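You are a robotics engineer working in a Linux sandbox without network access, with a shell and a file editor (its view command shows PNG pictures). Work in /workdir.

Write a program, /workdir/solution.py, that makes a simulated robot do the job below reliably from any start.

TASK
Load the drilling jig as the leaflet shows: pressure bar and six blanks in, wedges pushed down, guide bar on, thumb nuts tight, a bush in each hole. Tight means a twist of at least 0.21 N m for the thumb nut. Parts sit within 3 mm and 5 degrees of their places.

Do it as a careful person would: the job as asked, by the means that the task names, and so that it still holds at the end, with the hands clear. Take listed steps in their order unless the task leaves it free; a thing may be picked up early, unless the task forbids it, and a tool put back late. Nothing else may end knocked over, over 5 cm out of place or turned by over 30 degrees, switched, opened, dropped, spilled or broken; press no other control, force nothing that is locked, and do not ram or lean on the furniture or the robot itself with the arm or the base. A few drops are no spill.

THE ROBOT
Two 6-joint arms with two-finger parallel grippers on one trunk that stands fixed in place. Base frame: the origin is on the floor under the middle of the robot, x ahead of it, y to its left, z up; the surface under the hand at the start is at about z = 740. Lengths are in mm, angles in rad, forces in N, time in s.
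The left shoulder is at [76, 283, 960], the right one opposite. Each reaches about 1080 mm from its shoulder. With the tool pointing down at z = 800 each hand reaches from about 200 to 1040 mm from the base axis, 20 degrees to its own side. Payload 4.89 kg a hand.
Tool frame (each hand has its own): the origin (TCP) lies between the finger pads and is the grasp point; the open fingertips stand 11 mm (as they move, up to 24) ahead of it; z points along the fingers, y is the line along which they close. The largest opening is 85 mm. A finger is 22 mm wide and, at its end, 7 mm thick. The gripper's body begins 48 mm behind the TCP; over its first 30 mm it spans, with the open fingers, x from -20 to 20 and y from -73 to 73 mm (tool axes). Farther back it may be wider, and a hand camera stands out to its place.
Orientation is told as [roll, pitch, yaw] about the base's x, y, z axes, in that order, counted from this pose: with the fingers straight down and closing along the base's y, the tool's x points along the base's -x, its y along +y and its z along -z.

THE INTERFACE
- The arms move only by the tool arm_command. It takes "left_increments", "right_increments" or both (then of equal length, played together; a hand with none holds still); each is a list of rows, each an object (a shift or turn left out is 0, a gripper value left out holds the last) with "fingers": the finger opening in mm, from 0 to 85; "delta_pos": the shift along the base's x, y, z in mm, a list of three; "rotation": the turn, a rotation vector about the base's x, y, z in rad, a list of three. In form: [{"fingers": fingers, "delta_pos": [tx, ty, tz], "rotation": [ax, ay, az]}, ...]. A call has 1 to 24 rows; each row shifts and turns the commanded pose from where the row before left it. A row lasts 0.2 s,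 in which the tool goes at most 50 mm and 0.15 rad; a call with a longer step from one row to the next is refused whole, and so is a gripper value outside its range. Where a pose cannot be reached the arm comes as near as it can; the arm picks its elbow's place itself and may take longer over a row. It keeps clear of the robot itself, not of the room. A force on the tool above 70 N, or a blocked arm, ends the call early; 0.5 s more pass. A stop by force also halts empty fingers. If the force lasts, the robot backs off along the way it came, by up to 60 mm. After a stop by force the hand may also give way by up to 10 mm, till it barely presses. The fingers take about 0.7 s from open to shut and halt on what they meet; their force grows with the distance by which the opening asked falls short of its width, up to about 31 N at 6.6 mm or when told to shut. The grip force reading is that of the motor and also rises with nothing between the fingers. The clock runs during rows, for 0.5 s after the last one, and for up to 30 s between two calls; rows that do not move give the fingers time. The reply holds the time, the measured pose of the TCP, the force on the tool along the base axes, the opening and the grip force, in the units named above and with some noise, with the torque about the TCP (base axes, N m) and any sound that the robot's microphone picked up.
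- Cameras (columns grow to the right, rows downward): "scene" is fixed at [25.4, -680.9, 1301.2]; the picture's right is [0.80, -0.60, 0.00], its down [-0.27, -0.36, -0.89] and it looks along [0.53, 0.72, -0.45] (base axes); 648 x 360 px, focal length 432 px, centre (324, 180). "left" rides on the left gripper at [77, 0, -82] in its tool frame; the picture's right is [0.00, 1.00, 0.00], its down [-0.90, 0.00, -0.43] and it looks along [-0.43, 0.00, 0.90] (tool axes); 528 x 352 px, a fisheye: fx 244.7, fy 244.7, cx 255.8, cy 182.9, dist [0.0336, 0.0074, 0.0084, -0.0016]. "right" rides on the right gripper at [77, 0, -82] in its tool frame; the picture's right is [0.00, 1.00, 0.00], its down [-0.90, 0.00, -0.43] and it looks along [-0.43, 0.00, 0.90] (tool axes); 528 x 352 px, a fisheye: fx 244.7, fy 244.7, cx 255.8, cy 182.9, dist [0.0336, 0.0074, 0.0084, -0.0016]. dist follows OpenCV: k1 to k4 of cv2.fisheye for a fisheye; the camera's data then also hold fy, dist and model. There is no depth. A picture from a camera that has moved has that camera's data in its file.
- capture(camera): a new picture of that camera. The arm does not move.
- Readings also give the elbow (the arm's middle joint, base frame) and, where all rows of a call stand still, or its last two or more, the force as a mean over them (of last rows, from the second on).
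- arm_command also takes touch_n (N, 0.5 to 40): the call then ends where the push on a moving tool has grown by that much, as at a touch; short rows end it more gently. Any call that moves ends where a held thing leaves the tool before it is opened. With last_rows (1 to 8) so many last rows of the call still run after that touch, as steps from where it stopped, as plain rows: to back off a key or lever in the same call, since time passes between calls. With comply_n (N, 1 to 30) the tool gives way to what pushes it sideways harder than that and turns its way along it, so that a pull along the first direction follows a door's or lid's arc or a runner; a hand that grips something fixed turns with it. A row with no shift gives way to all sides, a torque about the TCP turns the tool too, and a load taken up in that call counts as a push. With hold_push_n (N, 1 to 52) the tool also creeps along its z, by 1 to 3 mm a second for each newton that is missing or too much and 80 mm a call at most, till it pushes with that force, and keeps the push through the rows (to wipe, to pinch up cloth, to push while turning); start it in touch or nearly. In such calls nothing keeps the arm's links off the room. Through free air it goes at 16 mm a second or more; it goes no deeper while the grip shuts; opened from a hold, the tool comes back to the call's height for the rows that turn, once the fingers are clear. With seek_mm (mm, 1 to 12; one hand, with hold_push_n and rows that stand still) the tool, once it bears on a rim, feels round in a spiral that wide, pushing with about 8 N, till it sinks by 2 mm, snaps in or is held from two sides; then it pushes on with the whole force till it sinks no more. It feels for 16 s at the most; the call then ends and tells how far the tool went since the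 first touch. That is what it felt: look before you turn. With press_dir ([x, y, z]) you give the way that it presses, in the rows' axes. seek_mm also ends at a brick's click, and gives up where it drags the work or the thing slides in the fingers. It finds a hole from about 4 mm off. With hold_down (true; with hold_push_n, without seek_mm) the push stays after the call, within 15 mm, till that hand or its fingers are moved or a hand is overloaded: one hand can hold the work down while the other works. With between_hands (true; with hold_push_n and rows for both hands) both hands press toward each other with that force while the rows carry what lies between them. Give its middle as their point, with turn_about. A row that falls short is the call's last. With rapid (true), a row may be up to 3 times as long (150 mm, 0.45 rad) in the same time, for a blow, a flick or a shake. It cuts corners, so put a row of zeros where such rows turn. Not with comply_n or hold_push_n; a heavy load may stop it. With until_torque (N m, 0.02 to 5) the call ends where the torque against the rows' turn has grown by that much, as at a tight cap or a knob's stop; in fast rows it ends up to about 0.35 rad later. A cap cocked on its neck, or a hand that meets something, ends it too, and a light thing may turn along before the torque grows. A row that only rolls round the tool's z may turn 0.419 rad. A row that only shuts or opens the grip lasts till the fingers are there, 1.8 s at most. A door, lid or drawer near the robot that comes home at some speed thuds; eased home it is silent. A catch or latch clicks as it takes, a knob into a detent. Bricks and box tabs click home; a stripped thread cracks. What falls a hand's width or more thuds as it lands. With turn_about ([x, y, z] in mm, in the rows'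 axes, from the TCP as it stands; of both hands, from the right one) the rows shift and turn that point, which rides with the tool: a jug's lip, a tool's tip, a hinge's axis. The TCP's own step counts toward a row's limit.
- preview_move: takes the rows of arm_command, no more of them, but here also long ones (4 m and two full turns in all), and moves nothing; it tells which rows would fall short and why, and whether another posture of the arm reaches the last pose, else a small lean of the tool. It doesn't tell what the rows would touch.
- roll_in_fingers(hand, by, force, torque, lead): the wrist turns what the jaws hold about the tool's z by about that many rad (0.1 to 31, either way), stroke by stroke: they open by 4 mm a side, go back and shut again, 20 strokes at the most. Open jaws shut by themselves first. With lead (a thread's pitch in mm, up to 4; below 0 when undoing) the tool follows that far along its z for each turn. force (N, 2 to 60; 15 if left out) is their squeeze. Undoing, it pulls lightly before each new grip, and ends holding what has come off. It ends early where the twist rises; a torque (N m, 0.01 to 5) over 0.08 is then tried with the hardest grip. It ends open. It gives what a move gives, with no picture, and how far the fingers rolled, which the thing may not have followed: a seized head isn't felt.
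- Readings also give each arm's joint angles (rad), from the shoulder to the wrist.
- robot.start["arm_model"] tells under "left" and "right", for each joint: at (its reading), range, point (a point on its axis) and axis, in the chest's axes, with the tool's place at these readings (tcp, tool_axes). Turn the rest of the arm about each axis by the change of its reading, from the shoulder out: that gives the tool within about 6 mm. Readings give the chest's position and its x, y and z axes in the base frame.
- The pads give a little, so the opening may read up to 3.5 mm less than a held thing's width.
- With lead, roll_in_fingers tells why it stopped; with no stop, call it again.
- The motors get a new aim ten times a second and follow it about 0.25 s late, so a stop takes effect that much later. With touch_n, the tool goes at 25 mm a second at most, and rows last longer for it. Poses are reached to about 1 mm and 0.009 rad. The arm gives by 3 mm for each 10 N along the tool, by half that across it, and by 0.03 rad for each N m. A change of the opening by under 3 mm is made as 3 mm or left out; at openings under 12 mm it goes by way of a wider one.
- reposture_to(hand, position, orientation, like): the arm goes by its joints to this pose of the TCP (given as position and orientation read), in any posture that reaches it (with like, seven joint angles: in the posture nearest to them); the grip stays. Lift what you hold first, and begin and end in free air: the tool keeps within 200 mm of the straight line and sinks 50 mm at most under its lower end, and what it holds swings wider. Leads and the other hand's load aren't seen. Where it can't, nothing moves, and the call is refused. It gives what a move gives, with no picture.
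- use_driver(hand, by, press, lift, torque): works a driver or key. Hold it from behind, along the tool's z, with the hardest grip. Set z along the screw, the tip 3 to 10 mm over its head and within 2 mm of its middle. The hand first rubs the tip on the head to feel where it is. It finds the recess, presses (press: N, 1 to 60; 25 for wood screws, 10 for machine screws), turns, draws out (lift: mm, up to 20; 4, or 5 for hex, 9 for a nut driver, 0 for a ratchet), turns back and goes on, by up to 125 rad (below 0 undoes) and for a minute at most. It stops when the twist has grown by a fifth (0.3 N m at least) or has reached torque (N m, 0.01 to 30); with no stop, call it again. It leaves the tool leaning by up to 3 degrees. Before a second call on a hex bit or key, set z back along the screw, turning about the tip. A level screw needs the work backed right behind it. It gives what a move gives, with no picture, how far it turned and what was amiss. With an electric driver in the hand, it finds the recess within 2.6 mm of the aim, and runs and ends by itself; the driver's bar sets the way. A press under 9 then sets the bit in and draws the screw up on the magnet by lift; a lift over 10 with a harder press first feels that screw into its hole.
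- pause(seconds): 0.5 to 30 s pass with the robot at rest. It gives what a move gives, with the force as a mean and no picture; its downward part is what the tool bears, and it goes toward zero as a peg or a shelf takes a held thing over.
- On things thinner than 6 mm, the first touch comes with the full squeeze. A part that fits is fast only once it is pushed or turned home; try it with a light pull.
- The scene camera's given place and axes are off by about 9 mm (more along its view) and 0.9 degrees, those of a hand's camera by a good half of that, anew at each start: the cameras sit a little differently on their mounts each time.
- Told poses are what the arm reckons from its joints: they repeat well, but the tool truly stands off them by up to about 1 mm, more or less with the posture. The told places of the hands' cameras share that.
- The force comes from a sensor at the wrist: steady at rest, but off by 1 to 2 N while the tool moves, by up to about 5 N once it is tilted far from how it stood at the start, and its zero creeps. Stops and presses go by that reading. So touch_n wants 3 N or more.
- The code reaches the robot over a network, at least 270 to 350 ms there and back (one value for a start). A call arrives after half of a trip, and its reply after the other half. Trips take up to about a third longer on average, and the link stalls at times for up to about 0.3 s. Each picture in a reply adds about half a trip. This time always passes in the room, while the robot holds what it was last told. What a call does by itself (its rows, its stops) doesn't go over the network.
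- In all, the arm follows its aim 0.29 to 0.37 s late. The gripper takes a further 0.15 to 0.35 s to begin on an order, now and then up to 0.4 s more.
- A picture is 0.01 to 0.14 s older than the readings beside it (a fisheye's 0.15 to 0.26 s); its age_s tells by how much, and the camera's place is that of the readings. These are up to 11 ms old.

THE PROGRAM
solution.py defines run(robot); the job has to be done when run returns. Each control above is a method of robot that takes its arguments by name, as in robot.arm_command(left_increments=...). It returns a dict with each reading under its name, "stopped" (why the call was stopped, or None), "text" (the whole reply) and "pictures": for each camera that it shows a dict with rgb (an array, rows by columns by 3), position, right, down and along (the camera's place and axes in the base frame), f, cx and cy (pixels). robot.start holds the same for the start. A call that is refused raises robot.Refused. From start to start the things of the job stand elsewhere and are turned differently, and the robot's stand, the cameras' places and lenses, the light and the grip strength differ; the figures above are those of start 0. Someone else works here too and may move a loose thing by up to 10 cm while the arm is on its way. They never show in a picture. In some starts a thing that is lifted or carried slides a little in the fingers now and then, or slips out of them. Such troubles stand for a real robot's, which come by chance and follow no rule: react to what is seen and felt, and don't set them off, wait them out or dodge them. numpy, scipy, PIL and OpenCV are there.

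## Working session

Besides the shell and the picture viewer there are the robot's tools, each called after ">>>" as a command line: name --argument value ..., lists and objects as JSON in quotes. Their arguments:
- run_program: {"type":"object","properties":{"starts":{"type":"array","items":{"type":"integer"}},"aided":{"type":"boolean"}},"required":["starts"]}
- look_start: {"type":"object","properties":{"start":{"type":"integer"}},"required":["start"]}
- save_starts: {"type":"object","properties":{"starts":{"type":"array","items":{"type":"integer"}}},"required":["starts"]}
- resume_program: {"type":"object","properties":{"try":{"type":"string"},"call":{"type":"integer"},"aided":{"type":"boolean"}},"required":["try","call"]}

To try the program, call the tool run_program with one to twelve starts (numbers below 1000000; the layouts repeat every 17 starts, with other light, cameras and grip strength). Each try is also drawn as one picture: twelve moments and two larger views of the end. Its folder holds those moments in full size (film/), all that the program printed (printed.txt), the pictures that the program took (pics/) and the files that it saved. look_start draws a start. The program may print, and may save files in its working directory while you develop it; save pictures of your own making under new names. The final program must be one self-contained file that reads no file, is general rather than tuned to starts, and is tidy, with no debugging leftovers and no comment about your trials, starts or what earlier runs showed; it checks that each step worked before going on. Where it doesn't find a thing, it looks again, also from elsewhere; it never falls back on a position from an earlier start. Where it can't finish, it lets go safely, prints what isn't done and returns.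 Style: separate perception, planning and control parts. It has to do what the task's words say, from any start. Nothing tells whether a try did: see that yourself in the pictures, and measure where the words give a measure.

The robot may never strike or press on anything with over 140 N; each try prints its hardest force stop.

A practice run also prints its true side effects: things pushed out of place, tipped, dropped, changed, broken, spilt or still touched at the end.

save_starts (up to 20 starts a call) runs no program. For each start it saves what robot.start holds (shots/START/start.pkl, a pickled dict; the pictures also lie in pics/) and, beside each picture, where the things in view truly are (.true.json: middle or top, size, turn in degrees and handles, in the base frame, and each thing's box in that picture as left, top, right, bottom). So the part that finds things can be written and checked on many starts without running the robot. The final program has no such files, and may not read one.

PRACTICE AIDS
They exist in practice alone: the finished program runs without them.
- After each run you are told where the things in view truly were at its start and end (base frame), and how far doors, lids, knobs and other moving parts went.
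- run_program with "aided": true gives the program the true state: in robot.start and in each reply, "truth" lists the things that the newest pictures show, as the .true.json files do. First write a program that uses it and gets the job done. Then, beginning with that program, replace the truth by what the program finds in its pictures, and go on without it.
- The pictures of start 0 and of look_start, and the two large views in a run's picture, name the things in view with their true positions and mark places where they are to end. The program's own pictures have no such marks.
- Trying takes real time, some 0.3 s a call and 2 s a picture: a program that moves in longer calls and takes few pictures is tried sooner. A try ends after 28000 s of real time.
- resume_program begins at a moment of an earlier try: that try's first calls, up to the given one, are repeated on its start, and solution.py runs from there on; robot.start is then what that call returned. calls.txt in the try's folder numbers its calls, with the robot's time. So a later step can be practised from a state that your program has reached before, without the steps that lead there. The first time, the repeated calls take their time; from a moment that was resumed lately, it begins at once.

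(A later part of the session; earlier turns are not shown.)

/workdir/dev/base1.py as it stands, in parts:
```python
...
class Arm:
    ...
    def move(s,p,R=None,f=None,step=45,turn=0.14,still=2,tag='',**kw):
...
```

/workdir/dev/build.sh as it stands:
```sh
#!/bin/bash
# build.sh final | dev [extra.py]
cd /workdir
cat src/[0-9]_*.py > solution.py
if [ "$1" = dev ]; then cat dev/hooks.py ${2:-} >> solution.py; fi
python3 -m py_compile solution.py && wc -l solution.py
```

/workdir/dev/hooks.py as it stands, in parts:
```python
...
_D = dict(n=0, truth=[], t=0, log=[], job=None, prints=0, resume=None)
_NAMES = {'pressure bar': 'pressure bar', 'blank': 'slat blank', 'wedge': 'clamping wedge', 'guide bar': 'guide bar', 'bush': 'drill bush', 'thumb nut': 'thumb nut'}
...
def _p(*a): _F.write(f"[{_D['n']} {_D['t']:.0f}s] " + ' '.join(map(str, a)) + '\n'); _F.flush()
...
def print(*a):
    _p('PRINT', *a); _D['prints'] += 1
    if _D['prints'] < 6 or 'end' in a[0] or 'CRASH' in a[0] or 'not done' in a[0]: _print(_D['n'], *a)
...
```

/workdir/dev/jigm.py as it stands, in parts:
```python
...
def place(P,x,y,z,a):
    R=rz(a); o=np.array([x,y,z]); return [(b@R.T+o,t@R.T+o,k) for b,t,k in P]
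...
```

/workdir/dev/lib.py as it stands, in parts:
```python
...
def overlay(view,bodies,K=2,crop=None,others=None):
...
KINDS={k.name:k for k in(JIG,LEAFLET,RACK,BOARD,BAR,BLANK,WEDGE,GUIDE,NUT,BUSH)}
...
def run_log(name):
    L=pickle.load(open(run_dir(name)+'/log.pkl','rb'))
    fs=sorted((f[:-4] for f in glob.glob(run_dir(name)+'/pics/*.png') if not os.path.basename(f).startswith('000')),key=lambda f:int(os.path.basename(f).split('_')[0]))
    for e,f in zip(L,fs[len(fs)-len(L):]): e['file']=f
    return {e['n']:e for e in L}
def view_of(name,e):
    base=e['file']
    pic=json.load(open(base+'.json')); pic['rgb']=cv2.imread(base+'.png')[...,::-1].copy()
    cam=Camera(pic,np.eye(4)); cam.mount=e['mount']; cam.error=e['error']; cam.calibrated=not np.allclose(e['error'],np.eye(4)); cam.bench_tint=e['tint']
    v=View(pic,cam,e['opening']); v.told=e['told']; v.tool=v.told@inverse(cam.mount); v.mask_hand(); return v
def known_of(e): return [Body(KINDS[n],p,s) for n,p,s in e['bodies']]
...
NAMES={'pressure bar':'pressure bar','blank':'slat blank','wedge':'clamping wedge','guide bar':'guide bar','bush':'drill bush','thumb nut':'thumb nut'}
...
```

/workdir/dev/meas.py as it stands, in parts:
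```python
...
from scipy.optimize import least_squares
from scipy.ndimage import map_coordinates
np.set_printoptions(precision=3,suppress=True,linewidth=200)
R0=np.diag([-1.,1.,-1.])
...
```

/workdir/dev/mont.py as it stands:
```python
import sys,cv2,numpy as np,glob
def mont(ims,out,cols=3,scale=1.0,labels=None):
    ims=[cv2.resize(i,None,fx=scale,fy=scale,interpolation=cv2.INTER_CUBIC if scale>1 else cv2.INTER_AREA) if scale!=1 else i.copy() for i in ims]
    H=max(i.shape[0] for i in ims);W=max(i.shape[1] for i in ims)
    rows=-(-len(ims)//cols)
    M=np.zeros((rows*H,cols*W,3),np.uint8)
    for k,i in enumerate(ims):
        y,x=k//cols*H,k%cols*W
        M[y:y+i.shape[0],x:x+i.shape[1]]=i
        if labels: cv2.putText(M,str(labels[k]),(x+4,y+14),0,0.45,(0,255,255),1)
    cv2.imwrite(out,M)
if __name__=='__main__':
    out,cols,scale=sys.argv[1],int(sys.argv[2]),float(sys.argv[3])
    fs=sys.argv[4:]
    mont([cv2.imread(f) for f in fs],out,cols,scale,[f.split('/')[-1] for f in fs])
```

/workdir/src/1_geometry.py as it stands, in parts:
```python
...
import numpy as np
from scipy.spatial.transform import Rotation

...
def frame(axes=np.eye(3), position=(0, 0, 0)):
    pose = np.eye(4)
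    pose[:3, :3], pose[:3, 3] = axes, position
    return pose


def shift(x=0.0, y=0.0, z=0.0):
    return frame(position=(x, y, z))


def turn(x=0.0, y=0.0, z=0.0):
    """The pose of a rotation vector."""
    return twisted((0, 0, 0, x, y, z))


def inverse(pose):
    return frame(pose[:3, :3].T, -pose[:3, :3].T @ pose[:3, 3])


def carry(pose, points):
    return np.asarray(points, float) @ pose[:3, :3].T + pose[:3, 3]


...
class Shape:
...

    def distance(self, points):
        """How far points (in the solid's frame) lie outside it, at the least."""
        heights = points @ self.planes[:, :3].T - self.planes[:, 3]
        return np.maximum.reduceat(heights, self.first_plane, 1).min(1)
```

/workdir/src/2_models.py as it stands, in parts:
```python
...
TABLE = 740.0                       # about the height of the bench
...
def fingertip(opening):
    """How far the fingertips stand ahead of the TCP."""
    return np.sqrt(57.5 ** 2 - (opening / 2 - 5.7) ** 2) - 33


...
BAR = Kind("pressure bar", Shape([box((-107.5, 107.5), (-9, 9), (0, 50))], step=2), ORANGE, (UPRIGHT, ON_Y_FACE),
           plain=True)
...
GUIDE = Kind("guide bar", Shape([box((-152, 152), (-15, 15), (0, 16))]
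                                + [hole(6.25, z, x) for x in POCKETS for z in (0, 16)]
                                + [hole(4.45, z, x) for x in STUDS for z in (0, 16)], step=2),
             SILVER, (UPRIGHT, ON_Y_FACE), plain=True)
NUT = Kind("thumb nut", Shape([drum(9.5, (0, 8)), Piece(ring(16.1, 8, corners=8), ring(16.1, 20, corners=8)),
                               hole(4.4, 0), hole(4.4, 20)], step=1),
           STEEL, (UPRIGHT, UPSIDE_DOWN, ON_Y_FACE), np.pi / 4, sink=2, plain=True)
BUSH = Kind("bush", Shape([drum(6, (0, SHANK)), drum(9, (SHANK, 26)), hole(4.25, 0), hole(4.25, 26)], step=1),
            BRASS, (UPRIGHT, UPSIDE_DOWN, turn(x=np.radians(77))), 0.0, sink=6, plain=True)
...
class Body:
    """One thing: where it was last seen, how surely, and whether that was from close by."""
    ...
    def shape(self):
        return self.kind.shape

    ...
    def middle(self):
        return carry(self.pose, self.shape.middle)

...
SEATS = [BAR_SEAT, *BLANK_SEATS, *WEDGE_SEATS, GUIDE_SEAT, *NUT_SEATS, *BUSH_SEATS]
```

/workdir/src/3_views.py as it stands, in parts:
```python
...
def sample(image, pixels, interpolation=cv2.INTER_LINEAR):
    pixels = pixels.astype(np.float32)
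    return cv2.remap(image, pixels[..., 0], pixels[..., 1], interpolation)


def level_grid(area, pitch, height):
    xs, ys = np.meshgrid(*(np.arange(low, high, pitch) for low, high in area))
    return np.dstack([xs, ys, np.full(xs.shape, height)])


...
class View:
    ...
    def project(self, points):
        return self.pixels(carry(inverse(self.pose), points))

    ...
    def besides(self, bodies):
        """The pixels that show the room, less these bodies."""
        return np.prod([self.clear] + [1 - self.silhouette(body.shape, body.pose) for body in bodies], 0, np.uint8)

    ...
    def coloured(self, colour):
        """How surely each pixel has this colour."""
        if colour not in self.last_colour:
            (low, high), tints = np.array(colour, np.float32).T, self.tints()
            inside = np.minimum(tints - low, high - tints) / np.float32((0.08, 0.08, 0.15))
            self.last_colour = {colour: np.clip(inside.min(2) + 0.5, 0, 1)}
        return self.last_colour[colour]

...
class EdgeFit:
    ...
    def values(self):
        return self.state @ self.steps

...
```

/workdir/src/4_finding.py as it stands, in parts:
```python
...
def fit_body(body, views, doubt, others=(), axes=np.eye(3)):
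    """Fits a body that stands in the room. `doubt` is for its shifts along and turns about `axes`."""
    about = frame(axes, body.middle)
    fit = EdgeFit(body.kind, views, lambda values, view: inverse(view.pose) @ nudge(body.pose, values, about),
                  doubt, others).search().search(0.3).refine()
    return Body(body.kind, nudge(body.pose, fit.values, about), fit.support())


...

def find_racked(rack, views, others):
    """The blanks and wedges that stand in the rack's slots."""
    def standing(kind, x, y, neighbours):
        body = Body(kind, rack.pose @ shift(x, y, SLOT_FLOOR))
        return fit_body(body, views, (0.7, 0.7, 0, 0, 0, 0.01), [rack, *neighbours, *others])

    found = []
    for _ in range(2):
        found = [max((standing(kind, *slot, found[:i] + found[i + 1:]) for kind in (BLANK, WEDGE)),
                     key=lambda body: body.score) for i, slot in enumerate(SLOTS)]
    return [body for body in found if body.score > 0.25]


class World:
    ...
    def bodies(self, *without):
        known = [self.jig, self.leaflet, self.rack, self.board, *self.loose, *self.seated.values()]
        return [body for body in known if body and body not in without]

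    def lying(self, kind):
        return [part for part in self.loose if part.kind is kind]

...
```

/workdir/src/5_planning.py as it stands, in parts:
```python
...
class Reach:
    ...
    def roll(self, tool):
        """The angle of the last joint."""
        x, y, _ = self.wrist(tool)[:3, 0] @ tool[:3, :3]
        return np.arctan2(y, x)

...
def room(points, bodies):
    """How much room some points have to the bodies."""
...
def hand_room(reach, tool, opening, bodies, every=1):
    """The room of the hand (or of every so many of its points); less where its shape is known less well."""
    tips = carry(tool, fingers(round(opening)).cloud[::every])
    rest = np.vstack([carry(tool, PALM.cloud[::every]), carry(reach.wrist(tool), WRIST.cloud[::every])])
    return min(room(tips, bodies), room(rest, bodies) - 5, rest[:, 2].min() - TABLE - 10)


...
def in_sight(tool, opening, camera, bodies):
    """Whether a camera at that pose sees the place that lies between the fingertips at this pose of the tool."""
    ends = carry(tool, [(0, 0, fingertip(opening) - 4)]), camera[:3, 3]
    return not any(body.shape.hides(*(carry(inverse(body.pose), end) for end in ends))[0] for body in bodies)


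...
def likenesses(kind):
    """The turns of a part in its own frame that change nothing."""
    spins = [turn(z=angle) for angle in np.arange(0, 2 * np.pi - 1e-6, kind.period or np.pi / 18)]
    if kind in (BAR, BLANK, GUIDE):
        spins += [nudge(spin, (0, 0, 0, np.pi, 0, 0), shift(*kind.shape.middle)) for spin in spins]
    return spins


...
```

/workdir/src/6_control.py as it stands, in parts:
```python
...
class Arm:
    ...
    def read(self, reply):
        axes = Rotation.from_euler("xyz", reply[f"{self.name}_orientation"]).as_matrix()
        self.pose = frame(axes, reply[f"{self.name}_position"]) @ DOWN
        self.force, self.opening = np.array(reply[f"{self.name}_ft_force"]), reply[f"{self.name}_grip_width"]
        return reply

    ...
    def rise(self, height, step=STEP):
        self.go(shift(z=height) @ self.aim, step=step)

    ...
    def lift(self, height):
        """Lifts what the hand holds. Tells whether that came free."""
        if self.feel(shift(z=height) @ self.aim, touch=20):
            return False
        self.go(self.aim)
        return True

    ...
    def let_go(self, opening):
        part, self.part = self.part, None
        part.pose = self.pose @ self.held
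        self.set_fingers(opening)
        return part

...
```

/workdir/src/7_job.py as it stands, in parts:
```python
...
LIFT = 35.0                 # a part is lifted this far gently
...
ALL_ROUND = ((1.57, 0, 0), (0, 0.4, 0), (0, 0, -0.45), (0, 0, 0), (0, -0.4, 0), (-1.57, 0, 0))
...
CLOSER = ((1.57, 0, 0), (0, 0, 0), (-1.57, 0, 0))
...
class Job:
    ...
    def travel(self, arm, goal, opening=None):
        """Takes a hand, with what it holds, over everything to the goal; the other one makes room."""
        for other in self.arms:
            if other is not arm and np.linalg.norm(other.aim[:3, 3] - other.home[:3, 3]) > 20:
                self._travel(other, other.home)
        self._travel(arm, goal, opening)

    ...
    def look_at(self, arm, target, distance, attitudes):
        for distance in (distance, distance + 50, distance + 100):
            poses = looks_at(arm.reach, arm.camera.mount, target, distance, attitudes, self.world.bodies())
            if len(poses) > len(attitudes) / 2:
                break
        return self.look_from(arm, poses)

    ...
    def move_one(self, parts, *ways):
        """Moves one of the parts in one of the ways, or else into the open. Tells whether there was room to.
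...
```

```bash
cd /workdir && python3 - <<'EOF'
import re
def sub(f,a,b,n=1):
    s=open('src/'+f).read(); assert s.count(a)==n,(f,a,s.count(a)); open('src/'+f,'w').write(s.replace(a,b))
sub('2_models.py','''    def distance(self, points):
        return self.shape.distance(carry(inverse(self.pose), points))
''','''    def distance(self, points):
        return self.shape.distance(carry(inverse(self.pose), points))

    def hides(self, points, eye):
        back = inverse(self.pose)
        return self.shape.hides(carry(back, points), carry(back, eye))
''')
sub('5_planning.py','''    ends = carry(tool, [(0, 0, fingertip(opening) - 4)]), camera[:3, 3]
    return not any(body.shape.hides(*(carry(inverse(body.pose), end) for end in ends))[0] for body in bodies)
''','''    return not any(body.hides(carry(tool, [(0, 0, fingertip(opening) - 4)]), camera[:3, 3])[0] for body in bodies)
''')
sub('4_finding.py','''def find_racked(rack, views, others):''','''def colour_volume(kind, views, area, pitch, others):
    """For each cell of the space over an area, the share of the kind's colour in the views that show the cell."""
    masks = [view.besides([body for body in others if body.kind.colour == kind.colour]) for view in views]
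    layers = []
    for height in np.arange(TABLE, TABLE + 230, pitch):
        grid = level_grid(area, pitch, height)
        pixels = [view.project(grid) for view in views]
        tones = np.array([sample(view.coloured(kind.colour), spots) for view, spots in zip(views, pixels)])
        shown = np.array([sample(mask, spots, cv2.INTER_NEAREST) > 0 for mask, spots in zip(masks, pixels)])
        shown &= (tones * shown).sum(0) > 1
        for view, seen in zip(views, shown):
            for body in others:
                seen[seen] = ~body.hides(grid[seen], view.pose[:3, 3])
        layers.append((tones * shown).sum(0) / np.maximum(shown.sum(0), 2))
    return np.array(layers, np.float32).T


def lay_into(volume, origin, pitch, shape):
    """Poses in which a shape covers much of what a volume holds, the best first. Each is a climb from a random one."""
    random, cells = np.random.default_rng(0), np.argwhere(volume > 0.7)
    if not len(cells):
        return []
    points = random.uniform(-0.5, 0.5, (400, 3)) * shape.size
    points = points[shape.distance(points + shape.middle) < 0][:120]
    middles = origin + pitch * random.choice(cells, 200)
    axes = Rotation.random(len(middles), random_state=0).as_matrix()
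    for _ in range(25):
        steps = random.normal(size=(len(middles), 12, 6)) * np.r_[0, np.geomspace(0.02, 0.8, 11)][:, None]
        middles = middles[:, None] + steps[..., :3] * shape.size / 3 @ axes.mT
        axes = axes[:, None] @ Rotation.from_rotvec(steps[..., 3:].reshape(-1, 3)).as_matrix().reshape(-1, 12, 3, 3)
        places = (points @ axes.mT + middles[:, :, None] - origin) / pitch
        covered = map_coordinates(volume, np.moveaxis(places, -1, 0), order=1).mean(2)
        best = np.arange(len(middles)), covered.argmax(1)
        middles, axes, covered = middles[best], axes[best], covered[best]
    return [frame(axes[i], middles[i]) @ shift(*-shape.middle) for i in np.argsort(-covered) if covered[i] > 0.4]


def find_strays(kind, views, area, others):
    """Parts that lie on something or lean against it, at any angle, the surest first."""
    pitch = np.clip(kind.shape.radius / 20, 2.5, 4)
    area = [(low - kind.shape.radius / 2, high + kind.shape.radius / 2) for low, high in area]
    volume = colour_volume(kind, views, area, pitch, others)
    tried = []
    for pose in lay_into(volume, np.array([area[0][0], area[1][0], TABLE]), pitch, kind.shape):
        if len(tried) < 10 and not any(lie_alike(kind, pose, other) for other in tried):
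            tried.append(pose)
    found = []
    for pose in tried:
        body = Body(kind, pose)
        for doubt in (3, 1.5):
            turns = doubt / np.hypot(*(np.roll(kind.shape.size, by) / 2 for by in (1, 2)))
            body = fit_body(body, views, (doubt, doubt, doubt, *turns), others, body.pose[:3, :3])
        found.append(body)
    return sorted(found, key=lambda body: -body.score)


def lie_alike(kind, a, b):
    corners = kind.shape.corners
    return any(np.abs(carry(a @ likeness, corners) - carry(b, corners)).max() < 8 for likeness in likenesses(kind))


def find_racked(rack, views, others):''')
sub('1_geometry.py','from scipy.spatial','from scipy.ndimage import map_coordinates\nfrom scipy.spatial')
EOF
python3 -c "import numpy, scipy; print(numpy.__version__, scipy.__version__)"
cat > dev/ex_drop.py <<'EOF'


# drop test: lets parts fall over or near the jig, looks, and goes on without them
_R = np.random.default_rng(int(_time.time() * 1000) % 100000)
def _drop(self, kind, spread=(110, 45)):
    w = self.world
    seat = next(s for s in SEATS if s.kind is kind and s not in w.seated)
    def make(arm, move):
        arm.lift(LIFT)
        likeness = inverse(seat.pose(w.jig)) @ move.place.pose
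        x, y, yaw = _R.uniform(-1, 1, 3) * (*spread, 0.5)
        goal = w.jig.pose @ shift(x, y, 0) @ turn(z=yaw) @ likeness
        load = carry(goal, kind.shape.cloud)
        z = next(z for z in range(40, 300, 5) if room(load + (0, 0, z), w.bodies()) > 17 and hand_room(arm.reach, shift(z=z) @ goal @ inverse(arm.held), 50, w.bodies()) > 10 and room(load + (0, 0, z + 30), w.bodies()) > 17)
        self.travel(arm, shift(z=z) @ goal @ inverse(arm.held))
        _p('DROP', kind.name, round(x), round(y), z, round(yaw, 2))
        part = arm.let_go(arm.width + 12); arm.rise(40)
        self.look_at(arm, np.r_[part.middle[:2], TABLE + 10], 298, CLOSER)
        _p('ALLROUND')
        self.look_at(self.right, carry(w.jig.pose, (0, -10, 60)), 280, ALL_ROUND)
        _p('DROPPED', [(t['centre'], t['tilt']) for t in _D['truth'] if t['name'] == _NAMES[kind.name]])
        _D['dropped'] = True
    _D['dropped'] = False
    for _ in range(4):
        if not _D['dropped'] and w.lying(kind):
            self.move_one(w.lying(kind), (partial(plan_move, goals=[seat.pose(w.jig)], most_lean=0.1), make))
_steps = Job.steps
def _dsteps(self):
    S = _steps(self); names = [n for n, _ in S]
    mode = int(abs(self.left.pose[0, 3]) * 10) % 1
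    upto = lambda name: S[:names.index(name)]
    if _MODE == 'bar': return upto('pressure bar in place') + [('drop', partial(_drop, self, BAR, (40, 45)))]
    if _MODE == 'guide': return upto('guide bar in place') + [('drop', partial(_drop, self, GUIDE, (70, 30)))]
    if _MODE == 'small': return upto('thumb nut in place') + [('drop', partial(_drop, self, k)) for k in [NUT] * 2 + [BUSH] * 6]
Job.steps = _dsteps
EOF
(cat dev/ex_drop.py; echo "_MODE='bar'") > /tmp/x.py; dev/build.sh dev /tmp/x.py
```

```text
2.3.5 1.16.1
2015 solution.py
```

>>> run_program --starts '[100,101,102,103,104,105,106,107]' --aided true

```text
start 100: the program ran to its end; ended at 181 s after 71 calls; force stops 0; side effects: none; picture: runs/060_start100/film.png
truly, at the start (base frame, mm): pressure bar middle [557.0, 49.0, 765.0], turned -77.0 degrees; guide bar middle [442.0, -24.0, 748.0], turned -91.0 degrees; slat blank middle [644.0, 337.0, 806.0], turned -108.0 degrees; slat blank middle [690.0, 322.0, 806.0], turned -108.0 degrees; slat blank middle [735.0, 307.0, 806.0], turned -108.0 degrees; slat blank middle [781.0, 292.0, 806.0], turned -108.0 degrees; slat blank middle [718.0, 253.0, 806.0], turned -108.0 degrees; slat blank middle [763.0, 239.0, 806.0], turned -108.0 degrees; clamping wedge middle [627.0, 283.0, 786.0], turned -108.0 degrees; clamping wedge middle [672.0, 268.0, 786.0], turned -108.0 degrees; drill bush middle [781.0, 31.0, 753.0], turned 169.0 degrees; drill bush middle [739.0, -209.0, 753.0], turned -14.0 degrees; drill bush middle [456.0, -348.0, 753.0], turned 82.0 degrees; drill bush middle [574.0, -271.0, 753.0], turned -2.0 degrees; drill bush middle [811.0, -89.0, 753.0], turned 160.0 degrees; drill bush middle [538.0, -242.0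, 753.0], turned -172.0 degrees
truly, at the end (base frame, mm): pressure bar middle [671.0, 14.0, 810.0], turned -90.0 degrees; guide bar middle [442.0, -24.0, 748.0], turned -91.0 degrees; slat blank middle [644.0, 337.0, 806.0], turned -108.0 degrees; slat blank middle [690.0, 322.0, 806.0], turned -108.0 degrees; slat blank middle [735.0, 307.0, 806.0], turned -108.0 degrees; slat blank middle [781.0, 292.0, 806.0], turned -108.0 degrees; slat blank middle [718.0, 253.0, 806.0], turned -108.0 degrees; slat blank middle [763.0, 239.0, 806.0], turned -108.0 degrees; clamping wedge middle [627.0, 283.0, 786.0], turned -108.0 degrees; clamping wedge middle [672.0, 268.0, 786.0], turned -108.0 degrees; drill bush middle [781.0, 31.0, 753.0], turned 169.0 degrees; drill bush middle [739.0, -209.0, 753.0], turned -14.0 degrees; drill bush middle [456.0, -348.0, 753.0], turned 82.0 degrees; drill bush middle [574.0, -271.0, 753.0], turned -2.0 degrees; drill bush middle [811.0, -89.0, 753.0], turned 160.0 degrees; drill bush middle [538.0, -242.0, 753.0], turned -172.0 degrees
71 end; cpu 76 seated 0

start 101: the program ran to its end; ended at 181 s after 70 calls; force stops 0; side effects: none; picture: runs/060_start101/film.png
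truly, at the start (base frame, mm): pressure bar middle [405.0, 61.0, 765.0], turned 8.0 degrees; guide bar middle [619.0, -150.0, 748.0], turned 2.0 degrees; slat blank middle [503.0, 335.0, 806.0], turned -81.0 degrees; slat blank middle [550.0, 342.0, 806.0], turned -81.0 degrees; slat blank middle [597.0, 350.0, 806.0], turned -81.0 degrees; slat blank middle [645.0, 357.0, 806.0], turned -81.0 degrees; slat blank middle [606.0, 294.0, 806.0], turned -81.0 degrees; slat blank middle [654.0, 302.0, 806.0], turned -81.0 degrees; clamping wedge middle [511.0, 279.0, 786.0], turned -81.0 degrees; clamping wedge middle [559.0, 287.0, 786.0], turned -81.0 degrees; drill bush middle [600.0, -323.0, 753.0], turned 177.0 degrees; drill bush middle [542.0, -240.0, 753.0], turned -57.0 degrees; drill bush middle [763.0, 71.0, 753.0], turned -116.0 degrees; drill bush middle [406.0, -44.0, 753.0], turned 160.0 degrees; drill bush middle [578.0, -360.0, 753.0], turned 112.0 degrees; drill bush middle [758.0, -304.0, 753.0], turned -21.0 degrees
truly, at the end (base frame, mm): pressure bar middle [615.0, 67.0, 800.0], turned 89.0 degrees; guide bar middle [619.0, -150.0, 748.0], turned 2.0 degrees; slat blank middle [503.0, 335.0, 806.0], turned -81.0 degrees; slat blank middle [550.0, 342.0, 806.0], turned -81.0 degrees; slat blank middle [597.0, 350.0, 806.0], turned -81.0 degrees; slat blank middle [645.0, 357.0, 806.0], turned -81.0 degrees; slat blank middle [606.0, 294.0, 806.0], turned -81.0 degrees; slat blank middle [654.0, 302.0, 806.0], turned -81.0 degrees; clamping wedge middle [511.0, 279.0, 786.0], turned -81.0 degrees; clamping wedge middle [559.0, 287.0, 786.0], turned -81.0 degrees; drill bush middle [600.0, -323.0, 753.0], turned 177.0 degrees; drill bush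 middle [542.0, -240.0, 753.0], turned -57.0 degrees; drill bush middle [763.0, 71.0, 753.0], turned -116.0 degrees; drill bush middle [406.0, -44.0, 753.0], turned 160.0 degrees; drill bush middle [578.0, -360.0, 753.0], turned 112.0 degrees; drill bush middle [758.0, -304.0, 753.0], turned -21.0 degrees
70 end; cpu 72 seated 0

start 102: the program ran to its end; ended at 193 s after 75 calls; force stops 0; side effects: none; picture: runs/060_start102/film.png
truly, at the start (base frame, mm): pressure bar middle [468.0, 87.0, 765.0], turned 129.0 degrees; guide bar middle [622.0, -195.0, 748.0], turned -4.0 degrees; slat blank middle [474.0, 284.0, 806.0], turned -88.0 degrees; slat blank middle [522.0, 286.0, 806.0], turned -88.0 degrees; slat blank middle [570.0, 288.0, 806.0], turned -88.0 degrees; slat blank middle [618.0, 290.0, 806.0], turned -88.0 degrees; slat blank middle [572.0, 232.0, 806.0], turned -88.0 degrees; slat blank middle [620.0, 234.0, 806.0], turned -88.0 degrees; clamping wedge middle [476.0, 228.0, 786.0], turned -88.0 degrees; clamping wedge middle [524.0, 230.0, 786.0], turned -88.0 degrees; drill bush middle [439.0, -156.0, 753.0], turned 138.0 degrees; drill bush middle [489.0, -317.0, 753.0], turned -161.0 degrees; drill bush middle [448.0, -48.0, 753.0], turned -61.0 degrees; drill bush middle [471.0, -99.0, 753.0], turned -25.0 degrees; drill bush middle [722.0, 66.0, 753.0], turned -86.0 degrees; drill bush middle [762.0, -309.0, 753.0], turned -112.0 degrees
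truly, at the end (base frame, mm): pressure bar middle [707.0, 43.0, 806.0], turned 32.0 degrees; guide bar middle [622.0, -195.0, 748.0], turned -4.0 degrees; slat blank middle [474.0, 284.0, 806.0], turned -88.0 degrees; slat blank middle [522.0, 286.0, 806.0], turned -88.0 degrees; slat blank middle [570.0, 288.0, 806.0], turned -88.0 degrees; slat blank middle [618.0, 290.0, 806.0], turned -88.0 degrees; slat blank middle [572.0, 232.0, 806.0], turned -88.0 degrees; slat blank middle [620.0, 234.0, 806.0], turned -88.0 degrees; clamping wedge middle [476.0, 228.0, 786.0], turned -88.0 degrees; clamping wedge middle [524.0, 230.0, 786.0], turned -88.0 degrees; drill bush middle [439.0, -156.0, 753.0], turned 138.0 degrees; drill bush middle [489.0, -317.0, 753.0], turned -161.0 degrees; drill bush middle [448.0, -48.0, 753.0], turned -61.0 degrees; drill bush middle [471.0, -99.0, 753.0], turned -25.0 degrees; drill bush middle [722.0, 66.0, 753.0], turned -86.0 degrees; drill bush middle [762.0, -309.0, 753.0], turned -112.0 degrees
75 end; cpu 76 seated 0

start 103: the program ran to its end; ended at 227 s after 89 calls; force stops 0; side effects: none; picture: runs/060_start103/film.png
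truly, at the start (base frame, mm): pressure bar middle [596.0, -21.0, 765.0], turned -91.0 degrees; guide bar middle [509.0, -52.0, 748.0], turned 99.0 degrees; slat blank middle [507.0, 229.0, 806.0], turned -70.0 degrees; slat blank middle [552.0, 246.0, 806.0], turned -70.0 degrees; slat blank middle [597.0, 262.0, 806.0], turned -70.0 degrees; slat blank middle [642.0, 279.0, 806.0], turned -70.0 degrees; slat blank middle [616.0, 210.0, 806.0], turned -70.0 degrees; slat blank middle [661.0, 227.0, 806.0], turned -70.0 degrees; clamping wedge middle [526.0, 176.0, 786.0], turned -70.0 degrees; clamping wedge middle [571.0, 193.0, 786.0], turned -70.0 degrees; drill bush middle [604.0, -229.0, 753.0], turned -17.0 degrees; drill bush middle [823.0, -454.0, 753.0], turned -144.0 degrees; drill bush middle [803.0, -253.0, 748.0], turned -116.0 degrees; drill bush middle [494.0, -315.0, 753.0], turned 61.0 degrees; drill bush middle [839.0, 41.0, 753.0], turned -21.0 degrees; drill bush middle [546.0, -333.0, 753.0], turned -94.0 degrees
truly, at the end (base frame, mm): pressure bar middle [721.0, 1.0, 815.0], turned -82.0 degrees; guide bar middle [509.0, -52.0, 748.0], turned 99.0 degrees; slat blank middle [507.0, 229.0, 806.0], turned -70.0 degrees; slat blank middle [552.0, 246.0, 806.0], turned -70.0 degrees; slat blank middle [597.0, 262.0, 806.0], turned -70.0 degrees; slat blank middle [642.0, 279.0, 806.0], turned -70.0 degrees; slat blank middle [616.0, 210.0, 806.0], turned -70.0 degrees; slat blank middle [661.0, 227.0, 806.0], turned -70.0 degrees; clamping wedge middle [526.0, 176.0, 786.0], turned -70.0 degrees; clamping wedge middle [571.0, 193.0, 786.0], turned -70.0 degrees; drill bush middle [604.0, -229.0, 753.0], turned -17.0 degrees; drill bush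 middle [823.0, -454.0, 753.0], turned -144.0 degrees; drill bush middle [529.0, -480.0, 753.0], turned -98.0 degrees; drill bush middle [494.0, -315.0, 753.0], turned 61.0 degrees; drill bush middle [839.0, 41.0, 753.0], turned -21.0 degrees; drill bush middle [546.0, -333.0, 753.0], turned -94.0 degrees
89 end; cpu 71 seated 0

start 104: the program ran to its end; ended at 183 s after 72 calls; force stops 0; side effects: none; picture: runs/060_start104/film.png
truly, at the start (base frame, mm): pressure bar middle [542.0, -80.0, 765.0], turned 41.0 degrees; guide bar middle [628.0, -287.0, 748.0], turned 178.0 degrees; slat blank middle [536.0, 120.0, 806.0], turned -61.0 degrees; slat blank middle [578.0, 143.0, 806.0], turned -61.0 degrees; slat blank middle [620.0, 167.0, 806.0], turned -61.0 degrees; slat blank middle [661.0, 190.0, 806.0], turned -61.0 degrees; slat blank middle [647.0, 118.0, 806.0], turned -61.0 degrees; slat blank middle [689.0, 141.0, 806.0], turned -61.0 degrees; clamping wedge middle [563.0, 71.0, 786.0], turned -61.0 degrees; clamping wedge middle [605.0, 94.0, 786.0], turned -61.0 degrees; drill bush middle [518.0, -218.0, 753.0], turned 158.0 degrees; drill bush middle [420.0, -360.0, 753.0], turned 153.0 degrees; drill bush middle [806.0, -524.0, 753.0], turned 44.0 degrees; drill bush middle [846.0, -205.0, 753.0], turned 27.0 degrees; drill bush middle [564.0, -392.0, 753.0], turned 63.0 degrees; drill bush middle [550.0, -463.0, 753.0], turned 161.0 degrees
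truly, at the end (base frame, mm): pressure bar middle [719.0, -46.0, 830.0], turned 101.0 degrees; guide bar middle [628.0, -287.0, 748.0], turned 178.0 degrees; slat blank middle [536.0, 120.0, 806.0], turned -61.0 degrees; slat blank middle [578.0, 143.0, 806.0], turned -61.0 degrees; slat blank middle [620.0, 167.0, 806.0], turned -61.0 degrees; slat blank middle [661.0, 190.0, 806.0], turned -61.0 degrees; slat blank middle [647.0, 118.0, 806.0], turned -61.0 degrees; slat blank middle [689.0, 141.0, 806.0], turned -61.0 degrees; clamping wedge middle [563.0, 71.0, 786.0], turned -61.0 degrees; clamping wedge middle [605.0, 94.0, 786.0], turned -61.0 degrees; drill bush middle [518.0, -218.0, 753.0], turned 158.0 degrees; drill bush middle [420.0, -360.0, 753.0], turned 153.0 degrees; drill bush middle [806.0, -524.0, 753.0], turned 44.0 degrees; drill bush middle [846.0, -205.0, 753.0], turned 27.0 degrees; drill bush middle [564.0, -392.0, 753.0], turned 63.0 degrees; drill bush middle [550.0, -463.0, 753.0], turned 161.0 degrees
72 end; cpu 72 seated 0

start 105: the program ran to its end; ended at 183 s after 75 calls; force stops 0; side effects: none; picture: runs/060_start105/film.png
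truly, at the start (base frame, mm): pressure bar middle [473.0, -11.0, 765.0], turned -89.0 degrees; guide bar middle [623.0, -198.0, 748.0], turned -1.0 degrees; slat blank middle [440.0, 230.0, 806.0], turned -68.0 degrees; slat blank middle [485.0, 249.0, 806.0], turned -68.0 degrees; slat blank middle [529.0, 267.0, 806.0], turned -68.0 degrees; slat blank middle [573.0, 285.0, 806.0], turned -68.0 degrees; slat blank middle [550.0, 215.0, 806.0], turned -68.0 degrees; slat blank middle [595.0, 233.0, 806.0], turned -68.0 degrees; clamping wedge middle [461.0, 179.0, 786.0], turned -68.0 degrees; clamping wedge middle [506.0, 197.0, 786.0], turned -68.0 degrees; drill bush middle [550.0, -333.0, 753.0], turned 105.0 degrees; drill bush middle [446.0, -310.0, 753.0], turned -7.0 degrees; drill bush middle [385.0, -202.0, 753.0], turned -1.0 degrees; drill bush middle [894.0, -354.0, 753.0], turned 4.0 degrees; drill bush middle [769.0, -147.0, 753.0], turned -76.0 degrees; drill bush middle [428.0, -86.0, 753.0], turned -123.0 degrees
truly, at the end (base frame, mm): pressure bar middle [641.0, 5.0, 844.0], turned -63.0 degrees; guide bar middle [623.0, -198.0, 748.0], turned -1.0 degrees; slat blank middle [440.0, 230.0, 806.0], turned -68.0 degrees; slat blank middle [485.0, 249.0, 806.0], turned -68.0 degrees; slat blank middle [529.0, 267.0, 806.0], turned -68.0 degrees; slat blank middle [573.0, 285.0, 806.0], turned -68.0 degrees; slat blank middle [550.0, 215.0, 806.0], turned -68.0 degrees; slat blank middle [595.0, 233.0, 806.0], turned -68.0 degrees; clamping wedge middle [461.0, 179.0, 786.0], turned -68.0 degrees; clamping wedge middle [506.0, 197.0, 786.0], turned -68.0 degrees; drill bush middle [550.0, -333.0, 753.0], turned 105.0 degrees; drill bush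 middle [446.0, -310.0, 753.0], turned -7.0 degrees; drill bush middle [385.0, -202.0, 753.0], turned -1.0 degrees; drill bush middle [894.0, -354.0, 753.0], turned 4.0 degrees; drill bush middle [769.0, -147.0, 753.0], turned -76.0 degrees; drill bush middle [428.0, -86.0, 753.0], turned -123.0 degrees
75 end; cpu 76 seated 0

start 106: the program ran to its end; ended at 223 s after 88 calls; force stops 0; side effects: none; picture: runs/060_start106/film.png
truly, at the start (base frame, mm): pressure bar middle [437.0, -106.0, 765.0], turned 178.0 degrees; guide bar middle [628.0, -240.0, 748.0], turned 0.0 degrees; slat blank middle [430.0, 261.0, 806.0], turned -85.0 degrees; slat blank middle [478.0, 264.0, 806.0], turned -85.0 degrees; slat blank middle [526.0, 268.0, 806.0], turned -85.0 degrees; slat blank middle [574.0, 272.0, 806.0], turned -85.0 degrees; slat blank middle [530.0, 213.0, 806.0], turned -85.0 degrees; slat blank middle [578.0, 216.0, 806.0], turned -85.0 degrees; clamping wedge middle [435.0, 205.0, 786.0], turned -85.0 degrees; clamping wedge middle [482.0, 209.0, 786.0], turned -85.0 degrees; drill bush middle [888.0, -325.0, 753.0], turned -24.0 degrees; drill bush middle [776.0, -189.0, 753.0], turned 153.0 degrees; drill bush middle [733.0, -149.0, 753.0], turned 138.0 degrees; drill bush middle [570.0, -404.0, 753.0], turned 79.0 degrees; drill bush middle [716.0, -22.0, 753.0], turned 136.0 degrees; drill bush middle [343.0, -254.0, 753.0], turned -73.0 degrees
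truly, at the end (base frame, mm): pressure bar middle [550.0, -14.0, 795.0], turned -49.0 degrees; guide bar middle [628.0, -240.0, 748.0], turned 0.0 degrees; slat blank middle [430.0, 261.0, 806.0], turned -85.0 degrees; slat blank middle [478.0, 264.0, 806.0], turned -85.0 degrees; slat blank middle [526.0, 268.0, 806.0], turned -85.0 degrees; slat blank middle [574.0, 272.0, 806.0], turned -85.0 degrees; slat blank middle [530.0, 213.0, 806.0], turned -85.0 degrees; slat blank middle [578.0, 216.0, 806.0], turned -85.0 degrees; clamping wedge middle [435.0, 205.0, 786.0], turned -85.0 degrees; clamping wedge middle [482.0, 209.0, 786.0], turned -85.0 degrees; drill bush middle [888.0, -325.0, 753.0], turned -24.0 degrees; drill bush middle [776.0, -189.0, 753.0], turned 153.0 degrees; drill bush middle [733.0, -149.0, 753.0], turned 138.0 degrees; drill bush middle [570.0, -404.0, 753.0], turned 79.0 degrees; drill bush middle [420.0, -360.0, 753.0], turned 126.0 degrees; drill bush middle [343.0, -254.0, 753.0], turned -73.0 degrees
88 end; cpu 76 seated 0

start 107: the program ran to its end; ended at 214 s after 85 calls; force stops 0; side effects: none; picture: runs/060_start107/film.png
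truly, at the start (base frame, mm): pressure bar middle [409.0, -104.0, 765.0], turned 174.0 degrees; guide bar middle [672.0, -249.0, 748.0], turned 2.0 degrees; slat blank middle [625.0, 289.0, 806.0], turned -117.0 degrees; slat blank middle [668.0, 267.0, 806.0], turned -117.0 degrees; slat blank middle [710.0, 245.0, 806.0], turned -117.0 degrees; slat blank middle [753.0, 223.0, 806.0], turned -117.0 degrees; slat blank middle [685.0, 195.0, 806.0], turned -117.0 degrees; slat blank middle [727.0, 173.0, 806.0], turned -117.0 degrees; clamping wedge middle [599.0, 239.0, 786.0], turned -117.0 degrees; clamping wedge middle [642.0, 217.0, 786.0], turned -117.0 degrees; drill bush middle [807.0, -91.0, 753.0], turned 173.0 degrees; drill bush middle [671.0, -413.0, 753.0], turned -92.0 degrees; drill bush middle [459.0, -234.0, 753.0], turned 174.0 degrees; drill bush middle [567.0, -125.0, 753.0], turned 55.0 degrees; drill bush middle [758.0, -182.0, 753.0], turned 86.0 degrees; drill bush middle [786.0, 65.0, 753.0], turned -56.0 degrees
truly, at the end (base frame, mm): pressure bar middle [666.0, -40.0, 800.0], turned -90.0 degrees; guide bar middle [672.0, -249.0, 748.0], turned 2.0 degrees; slat blank middle [625.0, 289.0, 806.0], turned -117.0 degrees; slat blank middle [668.0, 267.0, 806.0], turned -117.0 degrees; slat blank middle [710.0, 245.0, 806.0], turned -117.0 degrees; slat blank middle [753.0, 223.0, 806.0], turned -117.0 degrees; slat blank middle [685.0, 195.0, 806.0], turned -117.0 degrees; slat blank middle [727.0, 173.0, 806.0], turned -117.0 degrees; clamping wedge middle [599.0, 239.0, 786.0], turned -117.0 degrees; clamping wedge middle [642.0, 217.0, 786.0], turned -117.0 degrees; drill bush middle [807.0, -91.0, 753.0], turned 173.0 degrees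; drill bush middle [671.0, -413.0, 753.0], turned -92.0 degrees; drill bush middle [459.0, -234.0, 753.0], turned 174.0 degrees; drill bush middle [567.0, -125.0, 753.0], turned 55.0 degrees; drill bush middle [481.0, -420.0, 753.0], turned 86.0 degrees; drill bush middle [786.0, 65.0, 753.0], turned -56.0 degrees
85 end; cpu 84 seated 0
```

```bash
cd /workdir && cat > dev/stray.py <<'EOF'
exec(open('/workdir/dev/lib.py').read())
import re
def drops(pattern):
    for d in sorted(glob.glob('runs/'+pattern+'*')):
        L=run_log(d); T=open(d+'/log.txt').read()
        marks=re.findall(r'\[(\d+) \d+s\] (DROP [a-z ]+|ALLROUND|DROPPED)',T)
        for i in range(0,len(marks)-2,3):
            a,b,c=(int(m[0]) for m in marks[i:i+3]); kind=KINDS[marks[i][1][5:].strip()]
            near=[L[n] for n in L if a<n<=b]; round_=[L[n] for n in L if b<n<=c]
            yield d,a,kind,near,round_
def truths(es,kind):
    T={}
    for e in es:
        for t in e['truth']:
            if t['name']==NAMES[kind.name]: T[tuple(np.round(np.array(t['centre'])/4))]=t
    return list(T.values())
if __name__=='__main__':
    ims=[];lab=[]
    for d,a,kind,near,round_ in drops(sys.argv[1]):
        for name,es in(('near',near),('round',round_)):
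            if not es: continue
            V=[view_of(d,e) for e in es]; O=known_of(es[-1]); jig=O[0]
            t=time.time(); F=find_strays(kind,V,[(v-140,v+140) for v in jig.middle[:2]],O); t=time.time()-t
            T=truths(near+round_,kind)
            def err(b):
                if not T: return b.middle.round()
                t=min(T,key=lambda t:np.linalg.norm(b.middle-t['centre'])); return f"{(b.middle-t['centre']).round(1)} tilt {np.degrees(np.arccos(b.pose[2,2])):.0f}/{t['tilt']}"
            print(d[5:],a,kind.name[:5],name,len(V),f't{t:.0f}',' | '.join(f'{b.score:.2f} {err(b)}' for b in F[:2]),[round(b.score,2) for b in F[2:]])
            if name=='near': ims.append(overlay(V[len(V)//2],F[:1],1,others=O)); lab.append(f'{d[5:]} {a}')
    mont(ims,'/tmp/o.png',3,1.0,lab)
EOF
python3 dev/stray.py 060
```

```text
060_start100 50 press near 3 t4 0.49 [ -5.5   0.4 -12.6] tilt 29/61 | 0.46 [-12.6   0.1 -18.6] tilt 171/61 [0.46, 0.45, 0.43, 0.43, 0.41, 0.38, 0.35, 0.35]
060_start100 50 press round 5 t6 0.68 [ 0.7 -0.2 -0.2] tilt 122/61 | 0.68 [ 0.7 -0.2 -0.2] tilt 122/61 [0.68, 0.68, 0.48, 0.41, 0.38, 0.38, 0.38, 0.37]
060_start101 49 press near 3 t4 0.89 [ 0.9  0.2 -1.4] tilt 171/8 | 0.89 [ 0.9  0.2 -1.4] tilt 171/8 [0.89, 0.89, 0.89, 0.89, 0.74, 0.72, 0.72, 0.72]
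060_start101 49 press round 5 t6 0.85 [ 0.2  0.4 -0.9] tilt 8/8 | 0.85 [ 0.2  0.4 -0.9] tilt 172/8 [0.85, 0.85, 0.85, 0.85, 0.85, 0.85, 0.85, 0.74]
060_start102 52 press near 3 t4 0.73 [-0.3  2.  -0.3] tilt 76/75 | 0.73 [-0.3  2.  -0.3] tilt 104/75 [0.73, 0.73, 0.59, 0.45, 0.4, 0.34, 0.3, 0.27]
060_start102 52 press round 6 t8 0.74 [ 0.1  2.2 -0.4] tilt 105/75 | 0.74 [ 0.1  2.2 -0.4] tilt 105/75 [0.74, 0.74, 0.74, 0.74, 0.74, 0.74, 0.74, 0.74]
060_start103 68 press near 3 t4 0.85 [ 0.6 -0.2 -1.1] tilt 179/0 | 0.85 [ 0.6 -0.3 -1.1] tilt 179/0 [0.81, 0.81, 0.81, 0.81, 0.81, 0.8, 0.8, 0.71]
060_start103 68 press round 5 t6 0.88 [ 1.2  0.2 -0.7] tilt 179/0 | 0.88 [ 1.2  0.2 -0.7] tilt 179/0 [0.88, 0.88, 0.88, 0.88, 0.88, 0.88, 0.88, 0.78]
060_start104 49 press near 3 t4 0.83 [-0.4 -0.3 -1.3] tilt 29/30 | 0.83 [-0.4 -0.3 -1.3] tilt 29/30 [0.83, 0.83, 0.83, 0.79, 0.68, 0.46, 0.37, 0.33]
060_start104 49 press round 6 t8 0.80 [-0.7 -0.  -1. ] tilt 29/30 | 0.80 [-0.7 -0.  -1. ] tilt 29/30 [0.8, 0.8, 0.8, 0.44, 0.42, 0.42, 0.42, 0.32]
060_start105 52 press near 3 t4 0.84 [ 0.4 -0.6  0.4] tilt 171/9 | 0.84 [ 0.4 -0.7  0.4] tilt 171/9 [0.84, 0.84, 0.84, 0.84, 0.84, 0.84, 0.84, 0.83]
060_start105 52 press round 6 t7 0.85 [ 0.6 -0.7  0.2] tilt 171/9 | 0.85 [ 0.6 -0.7  0.2] tilt 171/9 [0.85, 0.85, 0.85, 0.85, 0.85, 0.85, 0.85, 0.81]
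060_start106 65 press near 3 t4 0.86 [-0.7 -0.5 -0. ] tilt 89/90 | 0.86 [-0.7 -0.5 -0. ] tilt 91/90 [0.73, 0.55, 0.55, 0.46, 0.42, 0.4, 0.37, 0.37]
060_start106 65 press round 6 t8 0.88 [-0.4 -0.5 -0.4] tilt 91/90 | 0.88 [-0.4 -0.5 -0.4] tilt 89/90 [0.87, 0.61, 0.6, 0.59, 0.5, 0.46, 0.35, 0.31]
060_start107 62 press near 3 t4 0.91 [ 0.5 -0.4 -1.3] tilt 171/8 | 0.91 [ 0.5 -0.5 -1.3] tilt 8/8 [0.91, 0.91, 0.91, 0.91, 0.91, 0.71, 0.71, 0.71]
060_start107 62 press round 6 t7 0.85 [-0.1 -0.2 -0.4] tilt 171/8 | 0.85 [-0.  -0.7 -0.6] tilt 172/8 [0.85, 0.85, 0.85, 0.85, 0.85, 0.85, 0.85, 0.77]
```

View /tmp/o.png

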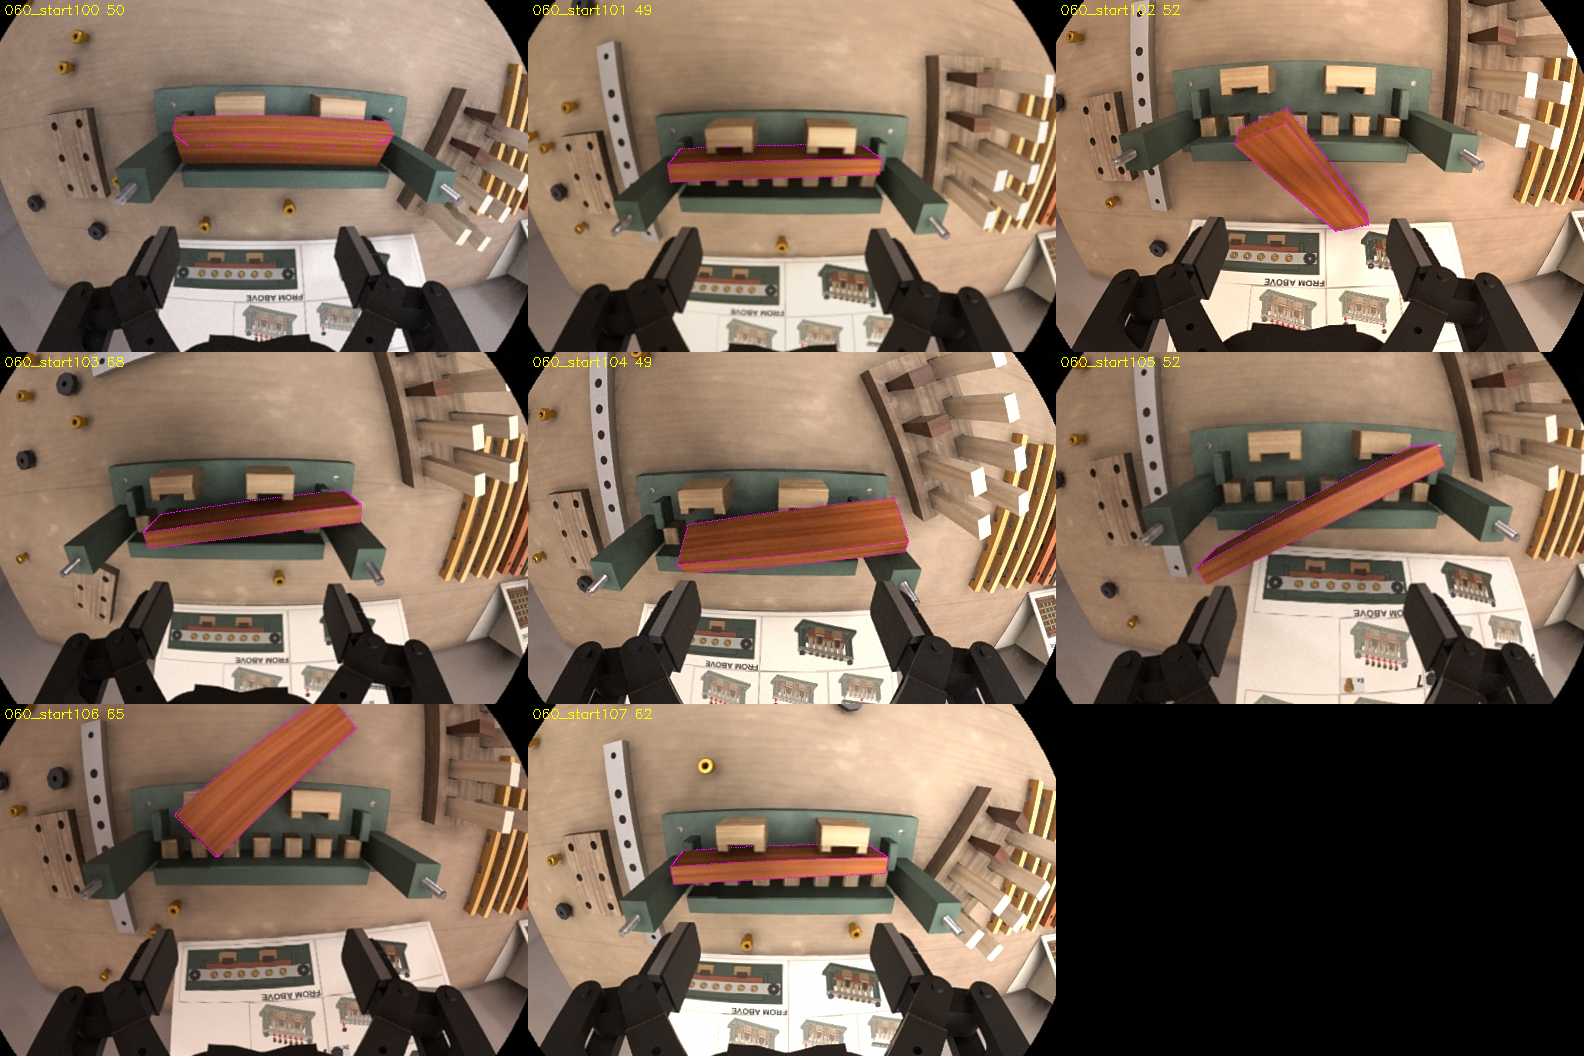

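```bash
cd /workdir && python3 - <<'EOF'
import pickle,glob
m={}
for d in sorted(glob.glob('runs/05[46]_*')+glob.glob('runs/060_*')):
    s=pickle.load(open(d+'/start.pkl','rb')); m[round(s['left_position'][0]+s['right_position'][1],1)]=int(d.split('start')[1])
print(m)
open('dev/startids.py','w').write(f"_IDS={m!r}\ndef _start_id(robot):\n    k=robot.start['left_position'][0]+robot.start['right_position'][1]\n    return _IDS[min(_IDS,key=lambda v:abs(v-k))]\n_hook(Job,'__init__',lambda r,job,robot:_D.update(id=_start_id(robot)))\n")
EOF
sed -i "s/    mode = int.*/    _MODE = _MODES[_D['id']]/" dev/ex_drop.py
(cat dev/startids.py dev/ex_drop.py; echo "_MODES={100:'guide',101:'guide',102:'guide',103:'guide',104:'guide',105:'small',106:'small',107:'small'}") > /tmp/x.py; dev/build.sh dev /tmp/x.py
```

```text
{201.3: 100, 379.1: 101, 523.6: 102, 302.9: 103, 38.4: 104, 334.2: 105, 447.5: 44, 392.2: 50, 234.9: 106, 353.8: 107, 377.1: 108, 330.9: 109, 349.1: 110, 382.4: 111, 307.8: 112, 273.4: 113, 227.1: 114, 497.8: 115}
2020 solution.py
```

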